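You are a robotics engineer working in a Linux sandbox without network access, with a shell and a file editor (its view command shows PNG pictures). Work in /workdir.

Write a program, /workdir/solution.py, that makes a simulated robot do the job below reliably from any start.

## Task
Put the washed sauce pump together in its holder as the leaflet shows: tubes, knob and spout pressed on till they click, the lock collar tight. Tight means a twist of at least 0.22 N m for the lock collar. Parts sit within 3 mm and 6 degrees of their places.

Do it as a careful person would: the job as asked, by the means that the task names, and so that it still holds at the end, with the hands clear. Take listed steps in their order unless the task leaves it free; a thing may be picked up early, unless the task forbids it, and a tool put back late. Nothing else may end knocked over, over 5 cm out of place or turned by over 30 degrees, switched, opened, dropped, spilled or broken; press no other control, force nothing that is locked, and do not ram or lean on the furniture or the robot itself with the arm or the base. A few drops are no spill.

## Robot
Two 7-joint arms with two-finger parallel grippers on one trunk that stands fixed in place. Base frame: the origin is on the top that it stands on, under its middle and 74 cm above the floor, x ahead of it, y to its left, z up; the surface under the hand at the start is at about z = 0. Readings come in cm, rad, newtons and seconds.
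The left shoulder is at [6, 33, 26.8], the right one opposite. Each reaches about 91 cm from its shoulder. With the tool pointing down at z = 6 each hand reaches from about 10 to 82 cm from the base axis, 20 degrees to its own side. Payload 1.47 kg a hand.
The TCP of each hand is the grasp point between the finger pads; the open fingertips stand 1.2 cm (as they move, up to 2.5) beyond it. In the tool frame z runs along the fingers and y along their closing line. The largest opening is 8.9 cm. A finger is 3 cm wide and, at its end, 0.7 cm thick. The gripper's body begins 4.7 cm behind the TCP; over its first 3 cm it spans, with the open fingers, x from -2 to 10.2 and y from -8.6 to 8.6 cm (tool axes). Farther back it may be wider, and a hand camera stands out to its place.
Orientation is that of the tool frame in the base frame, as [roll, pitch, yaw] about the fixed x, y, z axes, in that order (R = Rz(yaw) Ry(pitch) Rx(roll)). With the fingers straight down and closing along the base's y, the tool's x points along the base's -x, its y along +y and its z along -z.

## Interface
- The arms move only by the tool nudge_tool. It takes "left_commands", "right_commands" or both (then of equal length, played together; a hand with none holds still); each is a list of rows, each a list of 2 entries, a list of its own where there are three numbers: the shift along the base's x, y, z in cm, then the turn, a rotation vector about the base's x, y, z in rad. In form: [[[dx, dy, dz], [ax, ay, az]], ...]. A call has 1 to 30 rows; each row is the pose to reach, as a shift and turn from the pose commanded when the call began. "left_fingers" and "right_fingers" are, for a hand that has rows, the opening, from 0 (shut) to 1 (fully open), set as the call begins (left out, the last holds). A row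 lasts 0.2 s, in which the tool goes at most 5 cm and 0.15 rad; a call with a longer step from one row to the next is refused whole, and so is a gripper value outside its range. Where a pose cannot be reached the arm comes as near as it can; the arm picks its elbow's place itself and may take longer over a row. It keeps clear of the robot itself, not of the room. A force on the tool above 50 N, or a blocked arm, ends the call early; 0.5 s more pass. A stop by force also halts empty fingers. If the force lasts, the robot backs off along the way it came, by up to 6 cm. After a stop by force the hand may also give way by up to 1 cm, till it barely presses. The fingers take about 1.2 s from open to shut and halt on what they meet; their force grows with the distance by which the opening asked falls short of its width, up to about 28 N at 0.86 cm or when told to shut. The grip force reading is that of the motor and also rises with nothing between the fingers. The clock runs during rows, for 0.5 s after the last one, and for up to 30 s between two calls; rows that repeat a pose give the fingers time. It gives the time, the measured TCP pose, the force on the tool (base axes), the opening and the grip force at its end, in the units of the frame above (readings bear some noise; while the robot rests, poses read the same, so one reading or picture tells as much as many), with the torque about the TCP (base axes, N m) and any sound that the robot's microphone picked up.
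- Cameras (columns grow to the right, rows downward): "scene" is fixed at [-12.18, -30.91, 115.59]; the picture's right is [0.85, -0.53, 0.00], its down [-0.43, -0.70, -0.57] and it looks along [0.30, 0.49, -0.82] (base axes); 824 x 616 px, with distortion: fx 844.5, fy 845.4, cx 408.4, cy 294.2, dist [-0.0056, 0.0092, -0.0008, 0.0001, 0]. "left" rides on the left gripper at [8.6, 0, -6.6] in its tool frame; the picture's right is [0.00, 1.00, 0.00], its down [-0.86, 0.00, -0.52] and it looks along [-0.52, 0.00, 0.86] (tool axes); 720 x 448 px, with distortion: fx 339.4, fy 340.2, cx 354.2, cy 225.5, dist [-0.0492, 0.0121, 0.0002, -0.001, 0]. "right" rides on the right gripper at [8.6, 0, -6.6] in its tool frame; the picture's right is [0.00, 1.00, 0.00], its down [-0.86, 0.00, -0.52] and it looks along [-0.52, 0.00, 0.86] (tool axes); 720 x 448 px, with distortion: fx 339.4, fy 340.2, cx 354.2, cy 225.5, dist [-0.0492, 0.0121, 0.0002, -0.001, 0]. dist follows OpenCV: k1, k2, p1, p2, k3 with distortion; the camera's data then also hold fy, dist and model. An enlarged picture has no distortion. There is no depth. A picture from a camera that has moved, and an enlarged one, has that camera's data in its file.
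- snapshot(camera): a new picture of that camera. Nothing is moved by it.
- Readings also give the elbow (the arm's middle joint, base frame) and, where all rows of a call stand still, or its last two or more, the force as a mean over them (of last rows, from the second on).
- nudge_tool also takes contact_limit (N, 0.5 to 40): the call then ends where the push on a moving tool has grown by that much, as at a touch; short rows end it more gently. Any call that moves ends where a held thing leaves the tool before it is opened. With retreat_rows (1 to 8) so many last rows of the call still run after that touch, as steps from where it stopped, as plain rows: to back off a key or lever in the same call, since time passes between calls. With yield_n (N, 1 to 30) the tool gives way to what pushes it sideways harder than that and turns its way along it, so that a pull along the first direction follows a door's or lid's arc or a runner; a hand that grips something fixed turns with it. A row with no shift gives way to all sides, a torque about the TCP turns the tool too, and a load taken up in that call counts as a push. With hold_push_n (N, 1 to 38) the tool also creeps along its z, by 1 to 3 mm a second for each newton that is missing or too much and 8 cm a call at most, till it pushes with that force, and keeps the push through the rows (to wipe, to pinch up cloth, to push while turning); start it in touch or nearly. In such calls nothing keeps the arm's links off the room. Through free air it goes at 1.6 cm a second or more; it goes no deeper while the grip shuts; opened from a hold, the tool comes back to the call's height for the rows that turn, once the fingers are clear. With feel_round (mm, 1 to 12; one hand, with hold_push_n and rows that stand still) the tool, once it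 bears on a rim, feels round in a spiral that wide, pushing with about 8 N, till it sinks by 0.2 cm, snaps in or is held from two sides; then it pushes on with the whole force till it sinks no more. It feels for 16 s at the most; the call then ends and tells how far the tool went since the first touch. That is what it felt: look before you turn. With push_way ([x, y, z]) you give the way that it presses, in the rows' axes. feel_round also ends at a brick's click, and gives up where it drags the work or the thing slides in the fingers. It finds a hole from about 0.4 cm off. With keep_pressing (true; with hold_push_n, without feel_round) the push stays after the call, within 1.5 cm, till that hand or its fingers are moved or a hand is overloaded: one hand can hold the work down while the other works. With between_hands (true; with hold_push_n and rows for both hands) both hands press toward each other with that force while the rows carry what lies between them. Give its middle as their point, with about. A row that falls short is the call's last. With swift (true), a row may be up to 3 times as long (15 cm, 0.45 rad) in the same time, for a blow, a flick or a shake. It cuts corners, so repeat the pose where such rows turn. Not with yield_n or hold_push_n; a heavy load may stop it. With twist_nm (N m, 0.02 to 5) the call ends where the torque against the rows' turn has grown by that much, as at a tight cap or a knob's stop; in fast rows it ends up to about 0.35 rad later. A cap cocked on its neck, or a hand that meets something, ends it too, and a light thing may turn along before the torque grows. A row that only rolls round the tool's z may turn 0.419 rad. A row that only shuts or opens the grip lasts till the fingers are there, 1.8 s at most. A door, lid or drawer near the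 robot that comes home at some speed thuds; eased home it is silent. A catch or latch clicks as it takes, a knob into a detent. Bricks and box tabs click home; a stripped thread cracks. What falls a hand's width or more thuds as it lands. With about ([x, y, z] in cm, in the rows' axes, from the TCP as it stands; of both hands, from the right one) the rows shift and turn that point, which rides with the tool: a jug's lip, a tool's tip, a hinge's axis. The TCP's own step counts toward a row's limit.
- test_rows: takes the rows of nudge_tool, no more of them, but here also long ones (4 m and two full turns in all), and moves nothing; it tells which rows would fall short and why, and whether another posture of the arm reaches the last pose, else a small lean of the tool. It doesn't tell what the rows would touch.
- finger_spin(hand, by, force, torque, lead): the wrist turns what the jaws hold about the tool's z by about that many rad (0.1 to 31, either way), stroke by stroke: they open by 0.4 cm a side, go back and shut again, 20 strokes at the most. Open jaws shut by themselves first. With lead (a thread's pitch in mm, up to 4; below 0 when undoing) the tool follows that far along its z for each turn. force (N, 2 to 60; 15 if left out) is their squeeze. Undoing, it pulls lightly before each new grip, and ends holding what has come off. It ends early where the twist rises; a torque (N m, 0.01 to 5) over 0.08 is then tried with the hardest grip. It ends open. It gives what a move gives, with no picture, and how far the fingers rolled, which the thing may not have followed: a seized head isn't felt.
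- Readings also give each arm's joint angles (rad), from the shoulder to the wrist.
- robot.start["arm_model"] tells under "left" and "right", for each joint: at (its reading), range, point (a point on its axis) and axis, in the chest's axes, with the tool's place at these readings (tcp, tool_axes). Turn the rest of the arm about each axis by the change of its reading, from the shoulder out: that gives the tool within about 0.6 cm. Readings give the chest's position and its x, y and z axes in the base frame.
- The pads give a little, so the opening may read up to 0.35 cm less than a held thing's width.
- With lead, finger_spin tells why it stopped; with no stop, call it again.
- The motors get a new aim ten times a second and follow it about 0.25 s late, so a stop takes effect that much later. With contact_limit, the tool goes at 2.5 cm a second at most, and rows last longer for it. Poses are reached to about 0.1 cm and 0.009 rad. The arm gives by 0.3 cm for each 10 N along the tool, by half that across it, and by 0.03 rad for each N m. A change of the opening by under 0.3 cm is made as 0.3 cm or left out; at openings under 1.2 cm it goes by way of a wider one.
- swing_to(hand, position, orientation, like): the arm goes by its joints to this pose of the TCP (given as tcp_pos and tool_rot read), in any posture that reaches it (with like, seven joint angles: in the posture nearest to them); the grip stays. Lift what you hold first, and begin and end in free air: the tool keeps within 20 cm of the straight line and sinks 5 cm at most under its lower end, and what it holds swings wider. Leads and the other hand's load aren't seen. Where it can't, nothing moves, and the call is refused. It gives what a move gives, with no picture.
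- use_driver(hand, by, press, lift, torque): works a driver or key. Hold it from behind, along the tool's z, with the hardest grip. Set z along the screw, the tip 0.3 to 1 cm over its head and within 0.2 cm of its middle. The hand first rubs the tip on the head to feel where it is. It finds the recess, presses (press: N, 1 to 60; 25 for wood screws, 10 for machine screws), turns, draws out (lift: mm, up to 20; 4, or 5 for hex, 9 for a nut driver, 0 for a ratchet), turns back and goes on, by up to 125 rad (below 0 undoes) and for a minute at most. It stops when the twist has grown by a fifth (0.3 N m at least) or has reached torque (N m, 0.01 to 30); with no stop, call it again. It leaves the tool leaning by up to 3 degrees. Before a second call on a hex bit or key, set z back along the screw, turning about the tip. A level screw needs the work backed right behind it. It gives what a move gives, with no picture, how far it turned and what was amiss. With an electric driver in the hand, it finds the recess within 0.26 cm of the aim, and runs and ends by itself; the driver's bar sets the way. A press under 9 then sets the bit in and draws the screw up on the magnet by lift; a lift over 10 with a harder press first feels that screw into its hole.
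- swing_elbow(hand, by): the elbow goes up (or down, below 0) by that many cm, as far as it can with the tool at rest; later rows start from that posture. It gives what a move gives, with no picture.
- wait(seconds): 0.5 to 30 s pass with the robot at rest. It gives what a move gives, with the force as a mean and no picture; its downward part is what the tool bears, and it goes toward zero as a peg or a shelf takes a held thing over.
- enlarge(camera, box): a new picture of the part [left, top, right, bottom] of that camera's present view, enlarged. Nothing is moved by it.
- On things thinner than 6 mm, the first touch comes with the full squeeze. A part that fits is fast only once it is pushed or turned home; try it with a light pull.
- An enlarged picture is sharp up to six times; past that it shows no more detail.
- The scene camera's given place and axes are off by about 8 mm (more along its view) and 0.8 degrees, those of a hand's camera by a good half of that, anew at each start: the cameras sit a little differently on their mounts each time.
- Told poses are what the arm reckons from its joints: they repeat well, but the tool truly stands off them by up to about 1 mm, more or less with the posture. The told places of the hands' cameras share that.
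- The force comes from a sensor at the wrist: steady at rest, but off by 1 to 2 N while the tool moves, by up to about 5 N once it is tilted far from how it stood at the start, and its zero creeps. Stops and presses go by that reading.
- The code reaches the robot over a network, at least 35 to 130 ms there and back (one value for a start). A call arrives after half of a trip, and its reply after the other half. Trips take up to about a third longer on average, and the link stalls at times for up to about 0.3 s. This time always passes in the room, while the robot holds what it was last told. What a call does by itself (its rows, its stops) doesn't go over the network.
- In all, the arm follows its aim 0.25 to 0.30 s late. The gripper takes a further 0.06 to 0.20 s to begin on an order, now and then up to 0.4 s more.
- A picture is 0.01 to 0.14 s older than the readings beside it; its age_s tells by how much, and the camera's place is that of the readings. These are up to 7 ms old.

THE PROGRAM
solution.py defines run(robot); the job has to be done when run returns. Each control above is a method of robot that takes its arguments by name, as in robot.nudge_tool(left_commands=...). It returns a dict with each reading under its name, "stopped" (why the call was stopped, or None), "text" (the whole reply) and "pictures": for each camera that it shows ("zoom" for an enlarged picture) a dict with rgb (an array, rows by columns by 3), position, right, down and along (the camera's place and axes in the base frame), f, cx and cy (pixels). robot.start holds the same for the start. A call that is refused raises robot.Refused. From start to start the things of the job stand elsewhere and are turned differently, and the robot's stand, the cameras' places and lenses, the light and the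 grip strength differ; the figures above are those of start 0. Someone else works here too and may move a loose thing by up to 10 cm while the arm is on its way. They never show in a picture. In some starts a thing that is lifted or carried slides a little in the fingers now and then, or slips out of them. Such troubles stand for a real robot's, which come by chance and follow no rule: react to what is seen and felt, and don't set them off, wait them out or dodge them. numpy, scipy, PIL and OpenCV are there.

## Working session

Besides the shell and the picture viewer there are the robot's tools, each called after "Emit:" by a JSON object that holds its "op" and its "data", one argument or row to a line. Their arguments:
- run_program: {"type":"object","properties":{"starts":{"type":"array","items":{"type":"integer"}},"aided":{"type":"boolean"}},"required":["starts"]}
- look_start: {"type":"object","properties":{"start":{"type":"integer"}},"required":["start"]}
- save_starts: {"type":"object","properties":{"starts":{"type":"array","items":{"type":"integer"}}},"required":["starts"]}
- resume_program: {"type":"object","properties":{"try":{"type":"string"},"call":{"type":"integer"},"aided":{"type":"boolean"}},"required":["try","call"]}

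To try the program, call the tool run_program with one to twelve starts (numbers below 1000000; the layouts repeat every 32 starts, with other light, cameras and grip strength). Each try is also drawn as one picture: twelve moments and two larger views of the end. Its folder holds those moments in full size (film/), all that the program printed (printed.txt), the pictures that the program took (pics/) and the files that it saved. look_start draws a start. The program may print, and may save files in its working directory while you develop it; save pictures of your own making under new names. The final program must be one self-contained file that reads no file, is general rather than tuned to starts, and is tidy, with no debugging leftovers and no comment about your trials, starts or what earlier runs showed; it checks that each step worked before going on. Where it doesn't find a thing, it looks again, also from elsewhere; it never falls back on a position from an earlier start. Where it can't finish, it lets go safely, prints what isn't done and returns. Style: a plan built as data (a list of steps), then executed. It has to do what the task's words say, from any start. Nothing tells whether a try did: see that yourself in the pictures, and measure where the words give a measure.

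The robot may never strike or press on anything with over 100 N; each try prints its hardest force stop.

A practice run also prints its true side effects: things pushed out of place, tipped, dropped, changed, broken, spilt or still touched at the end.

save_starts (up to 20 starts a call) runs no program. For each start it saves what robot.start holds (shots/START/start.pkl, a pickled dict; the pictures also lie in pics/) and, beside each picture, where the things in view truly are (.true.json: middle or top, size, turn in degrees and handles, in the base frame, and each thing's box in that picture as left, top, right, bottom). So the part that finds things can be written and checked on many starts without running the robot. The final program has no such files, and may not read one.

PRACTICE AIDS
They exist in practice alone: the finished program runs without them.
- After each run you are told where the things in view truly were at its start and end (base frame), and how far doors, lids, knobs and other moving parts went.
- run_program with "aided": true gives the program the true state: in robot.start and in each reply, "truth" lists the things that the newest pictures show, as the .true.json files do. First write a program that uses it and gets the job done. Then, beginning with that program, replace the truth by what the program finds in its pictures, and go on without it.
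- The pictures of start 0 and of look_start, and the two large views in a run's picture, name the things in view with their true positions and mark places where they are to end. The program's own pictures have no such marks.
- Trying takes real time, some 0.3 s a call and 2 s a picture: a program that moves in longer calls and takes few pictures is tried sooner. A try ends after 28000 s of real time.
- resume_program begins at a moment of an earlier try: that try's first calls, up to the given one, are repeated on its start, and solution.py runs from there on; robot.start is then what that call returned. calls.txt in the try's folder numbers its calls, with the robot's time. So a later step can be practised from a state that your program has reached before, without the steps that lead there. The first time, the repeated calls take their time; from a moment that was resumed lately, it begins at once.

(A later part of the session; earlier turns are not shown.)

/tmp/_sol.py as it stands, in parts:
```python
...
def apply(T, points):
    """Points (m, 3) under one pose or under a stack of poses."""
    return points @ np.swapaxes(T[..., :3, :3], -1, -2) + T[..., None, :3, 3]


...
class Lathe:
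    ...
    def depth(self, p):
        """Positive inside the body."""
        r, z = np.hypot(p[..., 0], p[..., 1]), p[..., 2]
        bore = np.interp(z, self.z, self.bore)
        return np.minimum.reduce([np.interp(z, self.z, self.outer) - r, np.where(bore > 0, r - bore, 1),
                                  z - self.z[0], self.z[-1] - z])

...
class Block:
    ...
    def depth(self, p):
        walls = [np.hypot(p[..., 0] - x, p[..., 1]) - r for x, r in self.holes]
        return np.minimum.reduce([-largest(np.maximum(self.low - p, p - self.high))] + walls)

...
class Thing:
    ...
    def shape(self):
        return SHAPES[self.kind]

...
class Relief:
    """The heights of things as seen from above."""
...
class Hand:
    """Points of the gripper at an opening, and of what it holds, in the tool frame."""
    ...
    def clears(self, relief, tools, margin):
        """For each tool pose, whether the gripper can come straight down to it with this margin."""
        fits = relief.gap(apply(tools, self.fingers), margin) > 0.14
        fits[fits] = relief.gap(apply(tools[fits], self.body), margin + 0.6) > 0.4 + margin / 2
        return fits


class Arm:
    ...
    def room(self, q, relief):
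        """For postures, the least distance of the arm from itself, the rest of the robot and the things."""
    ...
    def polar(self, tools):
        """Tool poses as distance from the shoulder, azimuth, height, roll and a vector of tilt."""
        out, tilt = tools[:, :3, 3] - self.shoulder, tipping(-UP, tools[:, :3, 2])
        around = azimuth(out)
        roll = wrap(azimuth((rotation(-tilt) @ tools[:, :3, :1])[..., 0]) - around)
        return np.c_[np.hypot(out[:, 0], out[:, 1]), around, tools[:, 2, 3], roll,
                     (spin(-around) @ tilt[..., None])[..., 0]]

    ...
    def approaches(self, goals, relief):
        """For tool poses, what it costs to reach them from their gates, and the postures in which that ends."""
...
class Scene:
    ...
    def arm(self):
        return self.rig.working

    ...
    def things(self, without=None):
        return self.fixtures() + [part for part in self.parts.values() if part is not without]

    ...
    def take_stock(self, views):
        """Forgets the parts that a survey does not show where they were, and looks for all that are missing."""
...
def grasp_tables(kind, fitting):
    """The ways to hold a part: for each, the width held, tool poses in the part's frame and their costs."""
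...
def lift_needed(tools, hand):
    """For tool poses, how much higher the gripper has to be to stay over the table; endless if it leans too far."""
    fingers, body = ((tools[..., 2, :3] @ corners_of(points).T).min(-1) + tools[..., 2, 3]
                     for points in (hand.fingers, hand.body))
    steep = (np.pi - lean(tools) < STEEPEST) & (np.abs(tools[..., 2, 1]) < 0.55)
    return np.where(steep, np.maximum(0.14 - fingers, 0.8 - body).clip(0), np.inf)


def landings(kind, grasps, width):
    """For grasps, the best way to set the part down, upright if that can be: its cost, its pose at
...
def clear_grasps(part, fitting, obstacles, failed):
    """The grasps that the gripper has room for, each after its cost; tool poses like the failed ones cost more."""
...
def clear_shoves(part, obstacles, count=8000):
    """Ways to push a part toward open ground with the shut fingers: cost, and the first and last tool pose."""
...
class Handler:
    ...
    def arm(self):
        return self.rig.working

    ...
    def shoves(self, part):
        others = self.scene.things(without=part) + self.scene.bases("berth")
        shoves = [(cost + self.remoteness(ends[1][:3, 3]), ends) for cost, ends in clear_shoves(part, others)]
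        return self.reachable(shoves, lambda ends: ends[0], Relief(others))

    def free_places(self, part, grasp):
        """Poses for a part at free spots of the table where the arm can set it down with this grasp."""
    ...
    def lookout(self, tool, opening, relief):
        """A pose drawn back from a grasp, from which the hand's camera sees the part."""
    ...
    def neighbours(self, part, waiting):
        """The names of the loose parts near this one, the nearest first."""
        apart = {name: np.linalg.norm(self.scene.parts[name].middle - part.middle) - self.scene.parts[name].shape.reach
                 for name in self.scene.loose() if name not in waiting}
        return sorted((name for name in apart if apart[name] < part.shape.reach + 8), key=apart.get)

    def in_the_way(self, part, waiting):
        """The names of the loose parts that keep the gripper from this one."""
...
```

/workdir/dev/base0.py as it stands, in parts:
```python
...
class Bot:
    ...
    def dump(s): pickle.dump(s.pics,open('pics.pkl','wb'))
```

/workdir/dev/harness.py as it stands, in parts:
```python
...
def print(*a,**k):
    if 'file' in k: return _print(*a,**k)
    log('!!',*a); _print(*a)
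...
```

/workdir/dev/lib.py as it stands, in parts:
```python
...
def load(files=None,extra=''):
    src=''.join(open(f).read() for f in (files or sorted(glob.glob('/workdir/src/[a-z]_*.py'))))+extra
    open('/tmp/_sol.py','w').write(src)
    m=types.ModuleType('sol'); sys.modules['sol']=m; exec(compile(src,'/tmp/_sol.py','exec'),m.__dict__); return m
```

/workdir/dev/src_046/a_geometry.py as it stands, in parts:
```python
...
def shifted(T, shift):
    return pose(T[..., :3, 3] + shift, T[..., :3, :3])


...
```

```bash
cd /workdir; sed -n '/== lay_ready barrel/,$p' runs/048_start237/log.txt | awk '($1>=296 && $1<=305) || ($1>=429 && $1<=438)|| ($1>=505 && $1<=520)' | cut -c1-260; cat dev/lib.py; cat dev/drops.py; cat src/b_shapes.py
```

```text
296 t396 nul 1 fingers=0.61 p 50.02 31.47 30.95 r -3.138 -0.002 0.787 F -0.2 -0.7 -0.1 M 0.1 -0.05 0.01 w 5.41  
298 t397 nul 3  p 47.97 31.53 29.95 r -3.14 -0.002 0.787 F 0.0 -0.3 0.1 M 0.06 -0.02 0.01 w 5.41  
299 swing_to REFUSED it found no way there; nothing moved
301 t399 nul 3  p 47.99 31.53 29.96 r -3.138 -0.002 0.787 F -0.1 -0.5 -0.1 M 0.09 -0.03 0.01 w 5.41  
302 swing_to REFUSED it found no way there; nothing moved
303 t402 nul 1 fingers=0.0 p 47.99 31.53 29.96 r -3.138 -0.002 0.787 F -0.1 -0.4 0.0 M 0.08 -0.03 0.01 w 0.0  
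305 t403 nul 3  p 47.99 31.53 29.96 r -3.138 -0.002 0.787 F -0.1 -0.3 0.2 M 0.06 -0.03 0.01 w 0.0  
429 t548 nul 1 fingers=0.54 p 50.07 31.48 30.94 r 3.138 -0.003 0.786 F -0.1 -0.3 -0.2 M 0.06 -0.02 0.02 w 4.77  
431 t549 nul 3  p 48.03 31.56 30.03 r 3.138 -0.003 0.786 F -0.1 -0.5 -0.3 M 0.09 -0.02 0.01 w 4.77  
432 swing_to REFUSED it found no way there; nothing moved
434 t551 nul 3  p 48.05 31.56 30.03 r 3.138 -0.003 0.786 F -0.1 -0.4 -0.3 M 0.09 -0.02 0.01 w 4.77  
435 swing_to REFUSED it found no way there; nothing moved
436 t554 nul 1 fingers=0.0 p 48.05 31.56 30.03 r 3.138 -0.003 0.786 F 0.1 -0.5 -0.3 M 0.09 0.01 0.01 w 0.0  
438 t555 nul 3  p 48.05 31.56 30.03 r 3.138 -0.003 0.786 F 0.1 -0.6 -0.4 M 0.1 0.0 0.01 w 0.0  
505 t639 nul 1 fingers=0.61 p 33.04 19.45 31.02 r 3.138 0.002 1.571 F 0.0 0.0 -0.6 M -0.01 -0.01 0.01 w 5.41  
507 t640 nul 3  p 33.05 19.43 29.98 r 3.138 0.002 1.569 F 0.0 -0.1 -0.7 M 0.02 -0.02 0.01 w 5.41  
508 swing_to REFUSED it found no way there; nothing moved
510 t642 nul 3  p 33.06 19.44 29.99 r 3.138 0.002 1.571 F -0.1 -0.1 -0.6 M 0.02 -0.03 0.01 w 5.41  
511 swing_to REFUSED it found no way there; nothing moved
512 t644 nul 1 fingers=0.48 p 33.06 19.44 29.99 r 3.138 0.002 1.571 F 0.0 -0.1 -0.5 M 0.02 -0.02 0.01 w 4.29  
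514 t645 nul 3  p 33.06 19.44 29.99 r 3.138 0.002 1.571 F 0.0 -0.2 -0.6 M 0.02 -0.02 0.02 w 4.29  
515 swing_to REFUSED it found no way there; nothing moved
516 t647 nul 1 fingers=0.0 p 33.06 19.44 29.98 r 3.138 0.002 1.571 F 0.0 -0.1 -0.6 M 0.02 -0.02 0.01 w 0.0  
518 t654 nul 30  p 17.36 9.16 15.1 r 2.538 -0.372 -1.358 F 0.4 0.0 0.0 M -0.01 0.04 0.01 w 0.0  
519 t657 nul 13  p 10.85 8.52 9.49 r 3.046 -0.953 -2.58 F 0.4 0.1 -0.3 M -0.03 0.06 0.03 w 0.0  
520 t660 nul 10 limit=4 p 10.82 8.49 5.45 r 3.044 -0.953 -2.578 F -0.2 -0.5 -0.1 M 0.02 -0.01 0.01 w 0.0  
import glob,sys,os,types,pickle,json
def load(files=None,extra=''):
    src=''.join(open(f).read() for f in (files or sorted(glob.glob('/workdir/src/[a-z]_*.py'))))+extra
    open('/tmp/_sol.py','w').write(src)
    m=types.ModuleType('sol'); sys.modules['sol']=m; exec(compile(src,'/tmp/_sol.py','exec'),m.__dict__); return m
"""drops.py A B [kind]: a part falls somewhere near the holder; can the planner make it handy?"""
__m=__name__; __name__="x"; exec(open("/workdir/dev/topdown.py").read()); __name__=__m
import os
COM={'spout':(1.0,0,1.8),'plunger':(0,0,3.8),'knob':(0,0,1.9),'tube':(0,0,5.4),'collar':(0,0,0.95)}
def settle(kind,xy,relief,rng):
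    sh=SHAPES[kind]; com=np.array(COM.get(kind,sh.middle),float); pts=scatter(sh.skin(0.3),160)-com
    T=pose((*xy,0),Rotation.random(random_state=rng.integers(1<<30)).as_matrix()); h=-relief.gap(apply(T,pts),0.1); still=0
    for it in range(400):
        s=0.25 if still<3 else 0.08
        tw=rng.normal(size=(60,6))*s*np.r_[0.6,0.6,0,[1.5/sh.reach]*3]*rng.uniform(0.1,1,(60,1))
        C=pose(T[:3,3]+tw[:,:3],rotation(tw[:,3:])@T[:3,:3]); H=-relief.gap(apply(C,pts),0.1)
        cost=H+0.05*np.linalg.norm(tw[:,:2],axis=1); k=cost.argmin()
        if cost[k]<h-1e-3: T,h,still=C[k],H[k],0
        else:
            still+=1
            if still>8: break
    return shifted(T,h*UP)@pose(-com)
def dropped(seed,only=None):
    rng=np.random.default_rng(seed); B=scene_for(128+seed%32); sc=B.scene; names=list(SEATS)
    name=only or names[rng.integers(12)]; k=names.index(name) if rng.random()<0.6 else min(2,names.index(name))
    for n in names[:k]: sc.parts[n]=Thing(kind_of(n),sc.seat(n)); sc.built.add(n)
    if k>2:
        for n in names[k:]:
            if not is_upright(sc.parts[n]): del sc.parts[n]
    sc.parts.pop(name,None)
    relief=Relief(sc.things()+sc.bases())
    while True:
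        xy=sc.station.T[:2,3]+rng.normal((0,4),(7,11))
        T=settle(kind_of(name),xy,relief,rng); p=Thing(kind_of(name),T)
        if p.points(0.3)[:,2].min()<2.6 and p.middle[0]>3 and np.abs(local(sc.station.T,p.middle))[1]<35: break
    if name=='cover' and lean(T)>1.6: p.T=T@turned(pose(),[np.pi,0,0],p.shape.middle)
    sc.parts[name]=p; return B,name
def cached(seed,only=None):
    f=f'/workdir/dev/found/drop{seed}{only or ""}.pkl'
    if not os.path.exists(f):
        B,name=dropped(seed,only); pickle.dump((name,B.scene.built,{n:(p.kind,p.T) for n,p in B.scene.parts.items()}),open(f,'wb'))
    name,built,parts=pickle.load(open(f,'rb')); B=scene_for(128+seed%32); B.scene.built=built; B.scene.parts={n:Thing(*p) for n,p in parts.items()}; return B,name
def recover(B,name):
    sc,H=B.scene,B.handler; out=[]
    def take(name,fitting):
        part=sc.parts[name]
        for c,g in itertools.islice(H.grasps(part,False,sc.things(without=part)),40):
            pl=next(H.good_places(part,g),None)
            if pl is not None:
                out.append(f"{name} {np.degrees(lean(part.T)):.0f}>{np.degrees(lean(pl)):.0f} c{c:.1f} w{g.width}"); part.T=pl; return True
        out.append(f'({name} none)'); return False
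    H.take=take; H.set_down=lambda:None; H.locate=lambda n:None
    if hasattr(H,'shove'):
        def shove(n):
            r=next(H.shoves(sc.parts[n]),None); out.append(f'SHOVE {n} '+(f'c{r[0]:.1f}' if r else 'none'))
            if r: raise StopIteration
            return False
        H.shove=shove
    try: H.make_handy(name)
    except Trouble as e: out.append(f'**{e}**')
    except StopIteration: pass
    return out
if __name__=='__main__':
    bad=[]; t0=time.time()
    for s in (range(*map(int,sys.argv[1].split('-'))) if '-' in sys.argv[1] else map(int,sys.argv[1].split(','))):
        B,name=cached(s,*sys.argv[2:]); p=B.scene.parts[name]; T=p.T; at=local(B.scene.station.T,p.middle); keep={n:q.T for n,q in B.scene.parts.items()}
        out=recover(B,name)
        if ',' in sys.argv[1] or '**' in ''.join(out) or 'SHOVE' in ''.join(out):
            print(s,f'{time.time()-t0:.0f}s',name,at,f'{np.degrees(lean(T)):.0f}','built',len(B.scene.built),' | '.join(out)[:200],flush=True); bad.append(s)
    print(len(bad),'bad',bad,f'{time.time()-t0:.0f}s')


# ---------------------------------------------------------------- shapes

EDGE_SPACING = 0.3
MARCH = middles(0, 1, 0.05)[:, None]      # where a ray is sampled on its way through a solid's box


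class Lathe:
    """A body of revolution round z, given as rows of (z, outer radius, bore radius)."""

    def __init__(self, rows, colour=None, frame=pose()):
        self.z, self.outer, self.bore = np.array(rows, float).T
        self.z = self.z + 1e-6 * np.arange(len(rows))
        self.colour, self.frame = colour, frame
        reach = self.outer.max()
        self.low, self.high = np.array([-reach, -reach, self.z[0]]), np.array([reach, reach, self.z[-1]])
        loop = np.r_[np.c_[self.outer, self.z], np.c_[self.bore, self.z][::-1]]
        self.loop = loop[np.linalg.norm(loop - np.roll(loop, 1, 0), axis=1) > 1e-3]

    def depth(self, p):
        """Positive inside the body."""
        r, z = np.hypot(p[..., 0], p[..., 1]), p[..., 2]
        bore = np.interp(z, self.z, self.bore)
        return np.minimum.reduce([np.interp(z, self.z, self.outer) - r, np.where(bore > 0, r - bore, 1),
                                  z - self.z[0], self.z[-1] - z])

    def skin(self, spacing):
        """Points of the surface and their normals."""
        found = []
        for a, b in zip(self.loop, np.roll(self.loop, -1, 0)):
            dr, dz = unit(b - a)
            for r, z in steps(a, b, spacing) if a[0] + b[0] > 0 else ():
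                out = circle(r, spacing)
                found.append(np.stack([r * out + z * UP, dz * out - dr * UP], 1))
        return np.concatenate(found)

    def creases(self):
        """Points of the sharp edges: place, tangent and the normals of the two faces."""
        found = []
        for a, (r, z), b in zip(np.roll(self.loop, 1, 0), self.loop, np.roll(self.loop, -1, 0)):
            before, after = unit([r, z] - a), unit(b - [r, z])
            if r > 0 and before @ after < 0.85 and before[0] * after[1] > before[1] * after[0]:
                out = circle(r, EDGE_SPACING)
                found.append(np.stack([r * out + z * UP, np.cross(UP, out), before[1] * out - before[0] * UP,
                                       after[1] * out - after[0] * UP], 1))
        return found

    def limbs(self):
        """Points of the axis where the wall is a cylinder: place, axis and signed radius."""
        return [(*z * UP, *UP, side * r) for r, r1, z0, z1 in zip(self.outer, self.outer[1:], self.z, self.z[1:])
                if r == r1 and z1 - z0 > 0.5 for z in middles(z0, z1, EDGE_SPACING) for side in (-1, 1)]


class Ball(Lathe):
    def __init__(self, radius, colour):
        angle = np.linspace(0, np.pi, 13)
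        super().__init__(np.c_[radius * (1 - np.cos(angle)), radius * np.sin(angle).round(6), 0 * angle], colour)
        self.radius = radius

    def limbs(self):
        return [(*self.radius * UP, *way, self.radius) for way in circle(self.radius, EDGE_SPACING / 2)]


class Block:
    """A box between two corners, with round holes (x, radius) along z."""

    def __init__(self, low, high, colour=None, frame=pose(), holes=()):
        self.low, self.high = np.minimum(low, high).astype(float), np.maximum(low, high).astype(float)
        self.colour, self.frame, self.holes = colour, frame, holes

    def depth(self, p):
        walls = [np.hypot(p[..., 0] - x, p[..., 1]) - r for x, r in self.holes]
        return np.minimum.reduce([-largest(np.maximum(self.low - p, p - self.high))] + walls)

    def skin(self, spacing):
        found = []
        for k, (side, corner) in itertools.product(range(3), ((-1, self.low), (1, self.high))):
            marks = [[corner[k]] if j == k else steps(self.low[j], self.high[j], spacing) for j in range(3)]
            p = np.stack(np.meshgrid(*marks), -1).reshape(-1, 3)
            found.append(np.stack([p, 0 * p + side * np.eye(3)[k]], 1)[self.depth(p) > -1e-6])
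        return np.concatenate(found)

    def creases(self):
        found, axes, ends = [], np.eye(3), {-1: self.low, 1: self.high}
        for (i, j, k), a, b in itertools.product(((0, 1, 2), (1, 2, 0), (2, 0, 1)), ends, ends):
            along = middles(self.low[k], self.high[k], max(1.5 * EDGE_SPACING, (self.high - self.low)[k] / 40))
            p = ends[a][i] * axes[i] + ends[b][j] * axes[j] + np.outer(along, axes[k])
            found.append(np.stack(np.broadcast_arrays(p, axes[k], a * axes[i], b * axes[j]), 1))
        for (x, r), side in itertools.product(self.holes, ends):
            out = circle(r, EDGE_SPACING)
            p = r * out + [x, 0, ends[side][2]]
            found.append(np.stack(np.broadcast_arrays(p, np.cross(UP, out), -out, side * UP), 1))
        return found

    def limbs(self):
        return []


class Shape:
    """A rigid thing made of solids."""

    def __init__(self, *solids):
        self.solids, self.skins = solids, {}
        creases, limbs = [np.zeros((0, 4, 3))], [np.zeros((0, 7))]
        for solid in solids:
            R, p = solid.frame[:3, :3], solid.frame[:3, 3]
            creases += [crease @ R.T + np.outer([1, 0, 0, 0], p) for crease in solid.creases()]
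            limb = np.reshape(solid.limbs(), (-1, 7))
            limbs.append(np.c_[limb[:, :3] @ R.T + p, limb[:, 3:6] @ R.T, limb[:, 6]])
        self.creases, self.limbs = (RANDOM.permutation(np.concatenate(found)).astype(np.float32)
                                    for found in (creases, limbs))
        self.edge_count = len(self.creases) + len(self.limbs)
        self.paints = [(s.colour, RANDOM.choice(apply(s.frame, s.skin(0.3)[:, 0]), 18).astype(np.float32))
                       for s in solids if s.colour]
        self.middle = (self.skin(1.0).min(0) + self.skin(1.0).max(0)) / 2
        self.reach = np.linalg.norm(self.skin(1.0) - self.middle, axis=1).max()

    def skin(self, spacing):
        """Points of the surface."""
        if spacing not in self.skins:
            self.skins[spacing] = np.concatenate([apply(s.frame, s.skin(spacing)[:, 0]) for s in self.solids])
        return self.skins[spacing]

    def depth(self, p):
        return np.max([s.depth(local(s.frame, p)) for s in self.solids], 0)

    def outline(self, eye, count=np.inf):
        """So many edge points as seen from eyes (n, 3): places, tangents and whether they face the eye."""
        share = min(1, count / self.edge_count)
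        crease, limb = (points[:round(share * len(points))] for points in (self.creases, self.limbs))
        faces = [eye @ crease[:, k].T - np.sum(crease[:, 0] * crease[:, k], 1) for k in (2, 3)]
        sight = eye[:, None] - limb[:, :3]
        across = np.cross(limb[:, 3:6], sight)
        apart = np.sqrt(np.einsum("ijk,ijk->ij", across, across))[..., None] + 1e-6
        across, sight = across / apart, unit(sight)
        rim = limb[:, :3] + limb[:, 6:] * across * (1 + np.minimum(0.5 * (limb[:, 6:] / apart) ** 2, 0.03))
        places = np.concatenate([np.broadcast_to(crease[:, 0], (len(eye), len(crease), 3)), rim], 1)
        tangents = np.concatenate([np.broadcast_to(crease[:, 1], (len(eye), len(crease), 3)),
                                   np.cross(sight, across)], 1)
        return places, tangents, np.c_[np.maximum(*faces) > 0, np.ones(rim.shape[:2], bool)]

    def trace(self, eye, rays, limit=np.inf):
        """How many of their lengths rays from the eye go until they meet this shape."""
        met = np.full(len(rays), np.inf)
        for solid in self.solids:
            start, ways = local(solid.frame, eye), rays @ solid.frame[:3, :3] + 1e-9
            a, b = (solid.low - start) / ways, (solid.high - start) / ways
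            enter, leave = largest(np.minimum(a, b)).clip(0), -largest(-np.maximum(a, b)).clip(-limit)
            hit = np.flatnonzero(leave > enter)
            if len(hit):
                along = enter[hit] + MARCH * (leave - enter)[hit]
                inside = solid.depth(start + along[..., None] * ways[hit]) > 0.025
                met[hit] = np.minimum(met[hit], np.where(inside, along, np.inf).min(0))
        return met


def post(x, y, rows, colour=None):
    return Lathe(rows, colour, pose((x, y, 0)))


def rod(start, end, radius, colour=None):
    way = np.subtract(end, start)
    return Lathe([(0, radius, 0), (np.linalg.norm(way), radius, 0)], colour,
                 pose(start, rotation(tipping(UP, unit(way)))))


# A part's frame lies in the middle of its lower end, with z up as it is built in.  The
# station's frame lies on the table under the foot's middle, with y toward the rack.
BIG, SMALL = (0.0, 2.0), (0.0, -3.0)
RACK = 0.8         # the height of the rack's top
LEAFLET_FACE = pose(axes=rotation([0, np.radians(20), 0]))
SHAPES = {
    "ball": Shape(Ball(0.65, "red")),
    "barrel": Shape(Lathe([(0, 1.8, 1.5), (7.7, 1.8, 1.5), (7.7, 2.2, 1.5), (7.9, 2.2, 1.5), (7.9, 1.8, 1.5),
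                           (9.9, 1.8, 1.5)], "steel")),
    "tube": Shape(Lathe([(0, 1.4, 1.15), (2.0, 1.4, 1.15), (2.5, 0.8, 0.6), (7.6, 0.8, 0.6), (7.6, 1.2, 0.6),
                         (7.9, 1.2, 0.6), (7.9, 0.8, 0.6), (12, 0.8, 0.6)], "steel")),
    "spring": Shape(Lathe([(0, 1.2, 1.03), (4.5, 1.2, 1.03)], "coil")),
    "plunger": Shape(Lathe([(0, 1.0, 0), (0.2, 1.45, 0), (1.2, 1.45, 0)], "yellow"),
                     Lathe([(1.2, 0.5, 0), (9.85, 0.5, 0), (10, 0.36, 0)], "steel")),
    "cover": Shape(Block((-6, -2.8, 0), (6, 2.8, 0.8), "black", holes=((-2, 1.88), (3, 0.88)))),
    "collar": Shape(Lathe([(0, 2.3, 1.85), (1.3, 2.3, 1.85), (1.3, 2.3, 0.6), (1.7, 2.3, 0.6)], "steel")),
    "ring": Shape(Lathe([(0, 1.3, 0.64), (1.2, 1.3, 0.64)], "green")),
    "knob": Shape(Lathe([(0, 1.1, 0.5), (1.6, 1.1, 0.5), (1.6, 1.9, 0), (2.5, 1.9, 0), (2.74, 1.3, 0),
                         (2.9, 0, 0)], "red")),
    "spout": Shape(Lathe([(0, 1.4, 0.85), (1.5, 1.4, 0.85), (1.5, 1.4, 0), (2.78, 1.4, 0), (3.1, 1.1, 0)], "black"),
                   rod((1.4, 0, 2.2), (5.7, 0, 2.2), 0.45, "steel"), rod((5.7, 0, 2.2), (6.7, 0, 1.05), 0.45, "steel")),
    "foot": Shape(Block((-2.47, -4.93, 0.4), (2.47, 4.93, 2.5)),
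                  post(*BIG, [(2.6, 1.44, 0.83), (3.98, 1.44, 0.83), (4.1, 1.33, 0.83)]),
                  post(*SMALL, [(2.6, 1.09, 0.83), (3.98, 1.09, 0.83), (4.1, 0.97, 0.83)])),
    "station": Shape(Block((-4.05, -7.05, 0), (4.05, 7.05, 0.4), "blue"),
                     Block((-3.05, -5.55, 0.4), (3.05, 5.55, 1.8), "blue"),
                     Block((-7.5, 12.5, 0), (17.5, 27.5, 0.8), "blue"),
                     post(6.5, 16, [(0.8, 1.9, 1.55), (2.3, 1.9, 1.55)]),
                     post(6.5, 24, [(0.8, 0.65, 0), (2.3, 0.65, 0)]),
                     post(14.5, 16, [(0.8, 1.1, 0), (2.3, 1.1, 0)]), post(14.5, 24, [(0.8, 1.1, 0), (2.3, 1.1, 0)]),
                     Block((9.6, 4, 0), (16.4, 5, 1.3)), Block((9.6, -5, 0), (16.4, -4, 1.3)),
                     Block((12.1, -4, 0), (13.9, 4, 0.25))),
    "plates": Shape(Block((-4.04, -7.05, 0), (4.04, 7.05, 0.2), "blue"),
                    Block((-7.5, 12.5, 0), (17.5, 27.5, 0.66), "blue")),
    "neighbour": Shape(Block((-9, -52, 0), (19, -40, 3.2))),
    "base": Shape(Lathe([(0, 6.3, 0), (1.2, 6.3, 0), (1.2, 4.7, 0), (14, 4.7, 0)])),
    "berth": Shape(Lathe([(0, 7.7, 0), (14, 7.7, 0)])),     # the room round an arm's base that the arms do not enter
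    "leaflet": Shape(Block((0, -21, 0), (0.1, 21, 28.2), frame=LEAFLET_FACE),
                     Block((0, -21, 0), (0.1, 21, 28.2), frame=pose((19.3, 0, 0), LEAFLET_FACE[:3, :3].T))),
    "mast": Shape(Lathe([(0, 5, 0), (9, 5, 0)]), Block((-10, -2.7, 9), (8.2, 2.7, 11.5))),
}


@dataclass(eq=False)
class Thing:
    """Something on the table: its kind and its pose."""
    kind: str
    T: np.ndarray

    @property
    def shape(self):
        return SHAPES[self.kind]

    @property
    def middle(self):
        return self.T[:3, :3] @ self.shape.middle + self.T[:3, 3]

    def points(self, spacing):
        return apply(self.T, self.shape.skin(spacing))

    def trace(self, eye, rays, limit=np.inf):
        way, met = self.middle - eye, np.full(len(rays), np.inf)
        near = way @ way - (rays @ way) ** 2 / np.einsum("ij,ij->i", rays, rays) < self.shape.reach ** 2
        if near.any():
            met[near] = self.shape.trace(local(self.T, eye), rays[near] @ self.T[:3, :3], limit)
        return met


class Relief:
    """The heights of things as seen from above."""
    CELL, LOW, SIZE = 0.1, np.array([-16.0, -64.0]), (1024, 1536)

    def __init__(self, things):
        points = np.concatenate([thing.points(0.14) for thing in things] + [np.zeros((1, 3))])
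        self.maps = {0: np.zeros(self.SIZE, np.float32)}
        np.maximum.at(self.maps[0], self.cells(points, self.CELL, self.SIZE), points[:, 2].astype(np.float32))

    def cells(self, points, cell, size):
        return tuple(((points[..., k] - self.LOW[k]) / cell).astype(int).clip(0, size[k] - 1) for k in (0, 1))

    def top(self, points, radius):
        """The greatest height within about that radius of the points."""
        pool = 2 ** max(0, int(np.log2(radius / self.CELL / 2.5)))
        if radius not in self.maps:
            coarse = cv2.dilate(self.maps[0], np.ones((pool, pool)), anchor=(0, 0))[::pool, ::pool]
            width = 1 + 2 * round(radius / self.CELL / pool)
            self.maps[radius] = cv2.dilate(coarse, cv2.getStructuringElement(cv2.MORPH_ELLIPSE, (width, width)))
        return self.maps[radius][self.cells(points, self.CELL * pool, self.maps[radius].shape)]

    def distance(self, points):
        """How far points are from the nearest thing, as seen from above."""
        free = cv2.dilate(self.maps[0], np.ones((3, 3))) == 0
        distances = cv2.distanceTransform(free.astype(np.uint8), cv2.DIST_L2, 3)
        return self.CELL * distances[self.cells(points, self.CELL, self.SIZE)]

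    def gap(self, points, radius):
        """The least height of each set of points (..., m, 3) over what lies within the radius."""
        return (points[..., 2] - self.top(points, radius)).min(-1)
```

View /workdir/runs/048_start239/film.png

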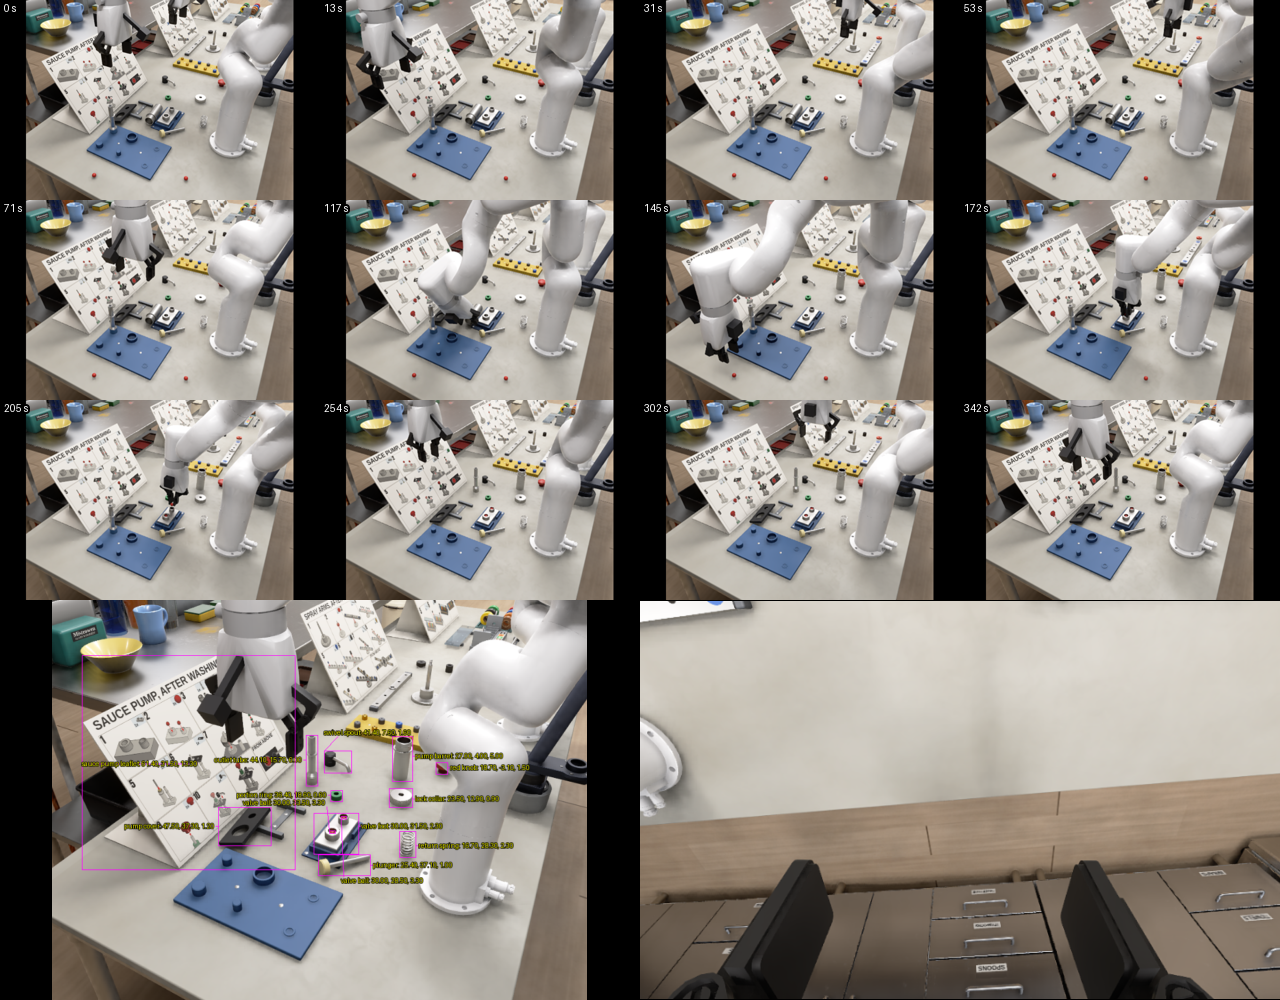

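```bash
cd /workdir; cat > /tmp/d239.py <<'E'
import sys; sys.path.insert(0,'dev')
import lib,rec,numpy as np,itertools
np.set_printoptions(precision=2,suppress=True,linewidth=200)
S=lib.load(); R=rec.Run('runs/048_start239',S)
B,v,truth=R.at(166); sc=B.scene; H=B.handler
c=sc.parts['cover']; print(c.T, len(S.clear_grasps(c,False,sc.things(without=c),[])))
views=[R.at(n)[1] for n in sorted(R.states) if n>172]
B,v,truth=R.at(232); sc=B.scene; H=B.handler
sc.take_stock(views)
c=sc.parts['cover']; print(c.T)
ob=sc.things(without=c)
g=S.clear_grasps(c,False,ob,[]); print('clear',len(g),[(round(a,1),b.width,b.opening) for a,b in g][:10])
print('reachable',len(list(H.grasps(c,False,ob))))
print('shoves',len(S.clear_shoves(c,ob)), len(list(H.shoves(c))))
print(H.neighbours(c,('cover',)), H.in_the_way(c,('cover',)))
import pickle; pickle.dump({n:(p.kind,p.T) for n,p in sc.parts.items()},open('/tmp/p239.pkl','wb'))
own,others=S.Relief([c]),S.Relief(ob)
for width,grasps,costs in S.grasp_tables('cover',False):
    tools,shut=c.T@grasps,S.Hand(width)
    k1=np.flatnonzero(S.lift_needed(tools,shut)==0); k2=k1[shut.clears(others,tools[k1],0.1)]
    k3=k2[c.shape.depth(S.apply(grasps[k2],shut.fingers)).max(1,initial=0)<0.07]
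    k4=k3[S.landings('cover',grasps[k3],width)[0]<np.inf] if len(k3) else k3
    print(width,len(grasps),len(k1),len(k2),len(k3),len(k4))
    for gap,margin,cost in S.CLEARANCES:
        hand=S.Hand(width+2*gap)
        print('   ',gap,hand.clears(others,tools[k4],margin).sum(),hand.clears(own,tools[k4],0.2).sum(),(hand.clears(others,tools[k4],margin)&hand.clears(own,tools[k4],0.2)).sum())
print(sc.leaflets[0].T[:3,3],sc.station.T[:3,3])
E
python /tmp/d239.py
```

```text
[[ 0.03  0.94  0.34 47.13]
 [-1.    0.03  0.01 37.31]
 [-0.   -0.34  0.94  0.96]
 [ 0.    0.    0.    1.  ]] 6
[[ 0.11  0.94  0.31 47.43]
 [-0.99  0.11  0.03 37.37]
 [-0.   -0.31  0.95  0.87]
 [ 0.    0.    0.    1.  ]]
clear 7 [(np.float64(1.7), 2.26, 4.26), (np.float64(2.1), 2.26, 4.26), (np.float64(3.2), 2.26, 4.26), (np.float64(3.6), 2.26, 3.46), (np.float64(2.1), 6.26, 8.26), (np.float64(3.2), 6.26, 8.26), (np.float64(2.1), 6.26, 8.06)]
reachable 1
shoves 0 0
[] []
5.6 2160 0 0 0 0
    1.0 0 0 0
    0.9 0 0 0
    0.6 0 0 0
    0.35 0 0 0
2.26 16 12 6 6 4
    1.0 3 4 3
    0.9 3 4 3
    0.6 4 4 4
    0.35 4 3 3
6.26 16 12 5 5 3
    1.0 2 3 2
    0.9 3 3 3
    0.6 3 3 3
    0.35 3 3 3
[51.81 31.64  0.  ] [30.08 31.59  0.  ]
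```

```bash
cd /workdir; cat >> /tmp/d239.py <<'E'
print('-----')
relief=S.Relief(sc.things())
for cost,gr in g:
    tool=c.T@gr.T
    lo=H.lookout(tool,gr.opening,relief)
    costs,q=H.arm.approaches(np.array([lo,S.shifted(tool,2.5*S.UP),tool]),relief)
    print(f'{cost:.1f}',gr.width,tool[:3,3],tool[:3,2],tool[:3,0],'roll',H.arm.polar(tool[None])[0][3].round(2),costs,'places',next(H.free_places(c,gr),None) is not None)
    print('    ',q[-1],H.arm.room(q,relief))
print(H.arm.lowest,H.arm.highest)
E
python /tmp/d239.py | sed -n '/-----/,$p'; cat src/a_geometry.py | sed -n 1,131p
```

```text
-----
1.7 2.26 [47.77 42.3   3.83] [ 0.07  0.01 -1.  ] [-0.99 -0.11 -0.07] roll 3.03 [inf inf inf] places True
     [-0.22  0.19 -0.    2.47  0.02  0.42  2.99] [6.69 6.69 6.69]
2.1 2.26 [47.66 42.29  3.92] [ 0.21  0.02 -0.98] [-0.97 -0.11 -0.21] roll 3.03 [inf inf 1.6] places True
     [-0.24  0.15  0.02  2.59  0.09  0.2   2.95] [6.69 6.69 6.68]
3.2 2.26 [47.08 42.22  3.97] [ 0.53  0.06 -0.85] [0.84 0.09 0.53] roll -0.11 [inf inf inf] places True
     [ 0.17  0.2  -0.29  2.45  2.51  0.08 -2.48] [6.67 6.66 6.69]
3.6 2.26 [47.39 42.26  3.99] [ 0.37  0.04 -0.93] [0.92 0.1  0.37] roll -0.11 [inf inf inf] places True
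     [-0.45  0.17  0.36  2.67  0.72 -0.09 -0.73] [6.68 6.68 6.68]
2.1 6.26 [48.62 34.61  3.46] [ 0.21  0.02 -0.98] [-0.97 -0.11 -0.21] roll -3.07 [inf inf inf] places True
     [-0.03  0.17 -0.02  2.59 -0.07  0.18 -2.99] [6.69 6.69 6.69]
3.2 6.26 [48.19 34.56  3.57] [ 0.53  0.06 -0.85] [0.84 0.09 0.53] roll 0.07 [inf inf inf] places True
     [ 0.41  0.27 -0.43  2.81 -0.09 -0.47  0.22] [5.58 6.64 6.66]
2.1 6.26 [48.66 34.61  3.36] [ 0.07  0.01 -1.  ] [-0.99 -0.11 -0.07] roll -3.07 [inf inf inf] places True
     [-0.06  0.2   0.02  2.47 -0.03  0.4  -2.99] [6.69 6.69 6.69]
[-3.05 -2.02 -3.05 -0.05 -3.05 -1.66 -3.05] [3.05 2.06 3.05 3.16 3.05 3.11 3.05]
"""Puts the sauce pump together in its holder.

The job is the list PLAN at the end of the file.  Things are found by fitting their known
shapes to the hand cameras' pictures, grasps and ways are checked against a height map of
what was found, and every step is checked before the next one begins.
Lengths are in cm, angles in rad, forces in N; poses are 4 x 4 matrices in the base frame.
"""
import functools
import itertools
from collections import Counter
from dataclasses import dataclass

import cv2
import numpy as np
from scipy.spatial import ConvexHull
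from scipy.spatial.transform import Rotation

cv2.setNumThreads(1)
UP = np.array([0.0, 0.0, 1.0])
RANDOM = np.random.default_rng(0)
ROUND = np.radians(np.arange(0, 360, 15))


class Trouble(Exception):
    """A try at something did not work."""


# ---------------------------------------------------------------- poses

def unit(v):
    v = np.asarray(v)
    return v / (np.sqrt(np.einsum("...k,...k", v, v))[..., None] + 1e-9)


def rotation(vector):
    return Rotation.from_rotvec(np.reshape(vector, (-1, 3))).as_matrix().reshape(np.shape(vector) + (3,))


def turn_between(A, B):
    """The rotation vector that takes the orientation of A to that of B."""
    return Rotation.from_matrix(B[..., :3, :3] @ np.swapaxes(A[..., :3, :3], -1, -2)).as_rotvec()


def pose(position=(0, 0, 0), axes=np.eye(3)):
    position, axes = np.asarray(position, float), np.asarray(axes, float)
    T = np.zeros(np.broadcast_shapes(position.shape[:-1], axes.shape[:-2]) + (4, 4))
    T[..., :3, :3], T[..., :3, 3], T[..., 3, 3] = axes, position, 1
    return T


def inverse(T):
    return np.linalg.inv(T)


def apply(T, points):
    """Points (m, 3) under one pose or under a stack of poses."""
    return points @ np.swapaxes(T[..., :3, :3], -1, -2) + T[..., None, :3, 3]


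def local(T, points):
    """Points in the frame of a pose."""
    return (points - T[:3, 3]) @ T[:3, :3]


def shifted(T, shift):
    return pose(T[..., :3, 3] + shift, T[..., :3, :3])


def turned(T, vector, about):
    """The pose turned by a rotation vector about a point."""
    R = rotation(vector)
    return pose(about + (R @ (T[..., :3, 3] - about)[..., None])[..., 0], R @ T[..., :3, :3])


def spin(angle):
    return rotation(np.multiply.outer(angle, UP))


def downward(yaw):
    """Tool axes with the fingers straight down and the camera toward the azimuth yaw."""
    return spin(yaw) @ np.diag([1.0, -1.0, -1.0])


def wrap(angle):
    return (angle + np.pi) % (2 * np.pi) - np.pi


def azimuth(v):
    return np.arctan2(v[..., 1], v[..., 0])


def lean(T):
    """The angle between a pose's z axis and the vertical."""
    return np.arccos(np.clip(T[..., 2, 2], -1, 1))


def tipping(a, b):
    """The shortest rotation vector from the direction a to the direction b."""
    return unit(np.cross(a, b) + [1e-7, 0, 0]) * np.arccos(np.clip(np.sum(a * b, -1, keepdims=True), -1, 1))


def steps(a, b, spacing):
    return np.linspace(a, b, 1 + max(1, int(np.ceil(np.linalg.norm(np.subtract(b, a)) / spacing))))


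def middles(a, b, spacing):
    marks = steps(a, b, spacing)
    return (marks[1:] + marks[:-1]) / 2


def circle(radius, spacing):
    """Unit vectors round z, as many as put points of that radius `spacing` apart."""
    angle = middles(0, 2 * np.pi, min(spacing / max(radius, 1e-3), 0.4))
    return np.c_[np.cos(angle), np.sin(angle), 0 * angle]


def largest(v):
    return np.maximum(np.maximum(v[..., 0], v[..., 1]), v[..., 2])


def corners_of(points):
    return points[ConvexHull(points).vertices]


def scatter(points, count):
    """So many of the points, spread evenly."""
    chosen, apart = [], np.linalg.norm(points - points.mean(0), axis=1)
    for k in range(count):
        chosen.append(points[apart.argmax()])
        apart = np.minimum(apart if k else np.inf, np.linalg.norm(points - chosen[-1], axis=1))
    return np.array(chosen)
```

```bash
cd /workdir; sed -n '/== lay_ready plunger/,/== lay_ready spring/p' runs/048_start236/log.txt | grep -v "shown\|snapshot\|enlarge\|  fit" | awk '/APPROACH|SEARCH|!!|==|REFUSED|test|limit|out of reach/' | cut -c1-190 | head -80; cat dev/x.sh; cat dev/x8.py; sed -n 1,60p dev/resume.py
```

```text
== lay_ready plunger call 153 cpu 37
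  APPROACH plunger False w 2.9 open 4.9 tilt 9
160 t229 nul 2 limit=4 p 20.2 19.29 6.01 r -3.14 -0.154 3.133 F 0.0 -0.2 -0.1 M 0.04 0.0 0.0 w 4.83  
162 t232 nul 7 limit=4 p 20.23 19.29 3.55 r -3.14 -0.152 3.133 F -0.1 -0.4 0.0 M 0.07 -0.02 0.0 w 4.83  
169 t245 nul 2 limit=4 p 38.02 -13.16 4.76 r -3.138 -0.159 -1.746 F -0.1 -0.2 -0.6 M 0.04 -0.02 0.0 w 2.81  
170 t247 nul 10 limit=2.5 p 38.05 -13.23 3.54 r -3.138 -0.16 -1.747 F 0.0 -0.3 0.4 M 0.02 -0.04 0.02 w 2.81 row 9: touch 
  APPROACH plunger False w 1.0 open 3.0 tilt 6
181 t259 nul 2 limit=4 p 37.37 -17.0 5.4 r 3.141 0.105 -1.73 F -0.2 -0.1 -0.1 M 0.03 -0.03 0.01 w 3.05  
182 t261 nul 7 limit=4 p 37.39 -16.97 2.9 r 3.141 0.105 -1.728 F 0.0 0.0 -0.1 M 0.01 0.0 0.01 w 3.05  
189 t269 nul 2 limit=4 p 37.39 -13.91 4.17 r -3.14 0.106 -0.693 F -0.1 -0.1 -0.7 M 0.01 -0.02 0.01 w 0.97  
190 t272 nul 10 limit=2.5 p 37.36 -13.88 2.9 r -3.14 0.106 -0.693 F -0.3 0.1 0.2 M 0.0 -0.05 0.01 w 0.97 row 9: touch 
  APPROACH plunger False w 1.0 open 3.0 tilt 6
201 t284 nul 2 limit=4 p 40.07 -16.14 5.39 r -3.14 0.105 -0.693 F -0.1 -0.1 0.1 M 0.01 -0.02 0.02 w 2.97  
202 t286 nul 7 limit=4 p 40.01 -16.15 2.83 r -3.14 0.105 -0.693 F -0.1 -0.1 0.1 M 0.02 -0.03 0.01 w 2.97  
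209 t294 nul 2 limit=4 p 38.34 -14.49 4.01 r 3.14 0.113 -0.595 F 0.0 0.0 -0.6 M -0.01 -0.03 0.02 w 0.97  
210 t296 nul 10 limit=2.5 p 38.37 -14.5 2.83 r 3.14 0.113 -0.595 F -0.1 0.2 0.3 M -0.04 -0.06 0.02 w 0.97 row 8: touch 
  APPROACH plunger False w 1.0 open 3.0 tilt 6
221 t308 nul 2 limit=4 p 38.41 -14.43 5.32 r 3.138 0.105 -0.579 F -0.2 -0.1 0.1 M 0.02 -0.04 0.02 w 3.0  
222 t310 nul 7 limit=4 p 38.42 -14.47 2.84 r 3.138 0.106 -0.579 F -0.1 0.1 0.1 M 0.0 -0.02 0.02 w 3.0  
229 t317 nul 2 limit=4 p 39.06 -16.03 3.94 r 3.14 0.112 -0.792 F -0.1 0.1 -0.6 M -0.03 -0.05 0.02 w 0.97  
230 t320 nul 10 limit=2.5 p 39.12 -16.03 2.86 r 3.14 0.112 -0.792 F 0.0 0.1 0.7 M -0.01 -0.04 0.01 w 0.97 row 8: touch 
  APPROACH plunger False w 1.0 open 3.0 tilt 6
241 t331 nul 2 limit=4 p 39.01 -15.94 5.3 r -3.137 0.101 -0.792 F 0.0 0.1 0.2 M 0.0 0.0 0.01 w 3.0  
242 t333 nul 7 limit=4 p 39.05 -15.93 2.85 r -3.137 0.101 -0.792 F -0.2 -0.2 0.2 M 0.03 -0.03 0.01 w 3.0  
249 t340 nul 2 limit=4 p 38.63 -16.26 3.95 r -3.134 0.105 -0.883 F -0.1 -0.1 -0.5 M -0.01 -0.04 0.01 w 0.97  
250 t342 nul 10 limit=2.5 p 38.69 -16.31 2.84 r -3.135 0.11 -0.873 F 0.2 -0.4 0.5 M -0.03 -0.06 0.01 w 0.97 row 8: touch 
  APPROACH plunger False w 1.0 open 3.0 tilt 6
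261 t354 nul 2 limit=4 p 38.69 -16.24 5.29 r 3.138 0.107 -0.874 F -0.2 -0.1 0.1 M 0.01 -0.04 0.01 w 3.0  
263 t357 nul 7 limit=4 p 38.71 -16.27 2.81 r 3.138 0.107 -0.874 F -0.2 0.0 0.1 M 0.0 -0.04 0.01 w 3.0  
270 t364 nul 2 limit=4 p 37.56 -16.41 4.11 r 3.136 0.11 -1.104 F -0.1 0.0 -0.5 M -0.02 -0.03 0.01 w 0.97  
271 t366 nul 10 limit=2.5 p 37.64 -16.46 2.91 r 3.136 0.11 -1.104 F 0.1 -0.3 -0.1 M 0.02 0.0 0.01 w 0.97 row 8: touch 
!! lay ready (plunger): the plunger could not be laid ready
== lay_ready plunger call 275 cpu 51
  APPROACH plunger False w 1.0 open 3.0 tilt 6
282 t379 nul 2 limit=4 p 37.55 -16.37 5.29 r -3.138 0.113 -1.096 F -0.1 0.0 -0.2 M 0.02 -0.01 0.02 w 3.0  
283 t381 nul 7 limit=4 p 37.56 -16.4 2.89 r -3.138 0.112 -1.094 F -0.1 0.2 0.1 M -0.02 -0.03 0.01 w 3.0  
290 t388 nul 2 limit=4 p 37.1 -16.78 4.12 r 3.142 0.117 -1.231 F -0.2 -0.1 -0.6 M -0.01 -0.04 0.01 w 0.97  
291 t391 nul 10 limit=2.5 p 37.12 -16.89 2.87 r 3.142 0.117 -1.231 F -0.1 0.1 0.6 M -0.05 -0.05 0.01 w 0.97 row 8: touch 
  APPROACH plunger False w 1.0 open 3.0 tilt 6
302 t403 nul 2 limit=4 p 37.08 -16.82 5.35 r -3.138 0.107 -1.222 F -0.2 0.0 0.0 M 0.0 -0.03 0.01 w 3.0  
304 t406 nul 7 limit=4 p 37.06 -16.87 2.82 r -3.138 0.107 -1.222 F -0.3 0.0 0.0 M 0.01 -0.05 0.02 w 3.0  
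311 t413 nul 2 limit=4 p 36.08 -17.13 4.03 r -3.135 0.115 -1.382 F -0.1 0.0 -0.6 M -0.03 -0.03 0.01 w 0.97  
312 t415 nul 10 limit=2.5 p 36.11 -17.2 2.84 r -3.135 0.114 -1.382 F -0.3 0.4 0.5 M -0.04 -0.05 0.01 w 0.97 row 9: touch 
  APPROACH plunger False w 1.0 open 3.0 tilt 6
323 t427 nul 2 limit=4 p 36.06 -17.13 5.29 r 3.138 0.099 -1.374 F -0.3 0.0 0.2 M 0.0 -0.05 0.02 w 3.0  
324 t429 nul 7 limit=4 p 36.12 -17.06 2.83 r 3.138 0.099 -1.374 F -0.1 -0.1 0.3 M 0.02 -0.03 0.01 w 3.0  
331 t437 nul 2 limit=4 p 34.56 -16.01 3.98 r 3.14 0.106 -1.614 F -0.2 0.1 -0.5 M -0.04 -0.04 0.01 w 0.97  
332 t440 nul 10 limit=2.5 p 34.55 -16.02 2.86 r 3.14 0.106 -1.614 F -0.4 0.6 0.9 M -0.07 -0.03 0.01 w 0.97 row 8: touch 
  APPROACH plunger False w 1.0 open 2.8 tilt 36
343 t452 nul 2 limit=4 p 34.56 -12.9 5.81 r -3.141 0.623 -1.613 F -0.2 0.1 -0.1 M 0.01 -0.03 0.0 w 2.89  
345 t455 nul 7 limit=4 p 34.63 -12.92 3.27 r 3.14 0.623 -1.613 F -0.2 0.1 0.1 M -0.01 -0.03 0.01 w 2.89  
353 t471 nul 2 limit=4 p 36.2 -18.09 5.61 r -3.141 -1.054 0.899 F 0.0 0.2 -0.5 M -0.02 0.02 0.0 w 1.0  
354 t473 nul 10 limit=2.5 p 36.24 -18.14 4.35 r -3.141 -1.056 0.899 F 0.1 0.1 0.5 M -0.01 -0.02 0.0 w 1.0 row 8: touch 
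356 t476 nul 3  p 34.93 -19.54 8.06 r 3.138 -1.054 0.9 F -0.3 0.0 0.0 M 0.02 -0.02 0.0 w 2.59  {'left hand out of reach, approached as far as the arm can': 'row 3 (row 3: the arm is stretche
!! lay ready (plunger): the left arm was stopped: out of reach
== lay_ready plunger call 356 cpu 59
== lay_ready spring call 356 cpu 59
# build solution.py for an experiment: bash dev/x.sh file.py
cd /workdir; cat src/[a-z]_*.py dev/harness.py dev/resume.py $1 > solution.py; python -m py_compile solution.py

_co=Builder.carry_out
def _capped(s,step):
    if DEV['spy'].n>146: raise SystemExit
    return _co(s,step)
Builder.carry_out=_capped
_tour=Scene.tour
_run2=run
def run(robot):
    try: _run2(robot)
    except SystemExit: pass
_eh=Handler.empty_hand
def _empty(s):
    if s.arm.load_gone:
        for _ in range(6):
            r=s.rig.call('snapshot',camera='scene'); log('  WHERE',r.get('t'),[(t['centre'],t['tilt']) for t in r['truth'] if 'barrel' in t['name']])
    return _eh(s)
Handler.empty_hand=_empty

# ======== resume harness
import sys; sys.path.insert(0,'/workdir/dev')
from rec import stream,unpack
def restore(robot,d,call,upto=None,load=True):
    """Builder as at the last picture before `call` of run directory d; steps before `upto` (part, action) count as done."""
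    d='/workdir/runs/'+d; first=unpack(next(stream(d+'/replies.pkl')))
    st=[x for x in stream(d+'/states.pkl') if x['n']<=call][-1]
    now=robot.start; robot.start=first
    B=Builder(Spy(robot)); sc=B.scene
    B.rig.call('wait',seconds=0.5); B.arm.aim=B.arm.tool; B.rig.right.aim=B.rig.right.tool; B.rig.right.parked=B.rig.left.calibrated=True
    sc.station,sc.foot=Thing('station',st['station']),Thing('foot',st['foot']); sc.leaflets=[Thing('leaflet',T) for T in st['leaflets']]
    sc.parts={k:Thing(*p) for k,p in st['parts'].items()}; sc.built=set(st['built']); sc.arm.mount_error[:]=st['mount_error']
    if load and st['load']:
        B.arm.load=Thing(*st['load']); B.arm.load_width=B.arm.width
        B.handler.holding=next(n for n in WANTED if n not in sc.parts and kind_of(n)==st['load'][0])
    if upto: B.done=set(itertools.takewhile(lambda s:(s.part,s.action)!=upto,PLAN))
    return B
def go_on(B,until=None):
    troubles=Counter()
    while (left := [step for step in PLAN if not B.has_done(step)]) and troubles[left[0]] < TRIES and left[0].part!=until:
        troubles[left[0]] += not B.carry_out(left[0])
    if not until: B.withdraw()
    print('left',[s.part for s in left])
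def where(B,tag='',names=('barrel','cover','collar','tube','plunger','foot','knob','spout'),camera='left'):
    r=B.rig.call('snapshot',camera=camera)
    log('  TRUTH',tag,' | '.join(f"{NAMES[x['name']]} {x['centre']} y{x['yaw']:.0f} t{x['tilt']}" for x in r['truth'] if NAMES.get(x['name']) in names and np.linalg.norm((x['centre']-B.scene.foot.T[:3,3])[:2])<7))
```

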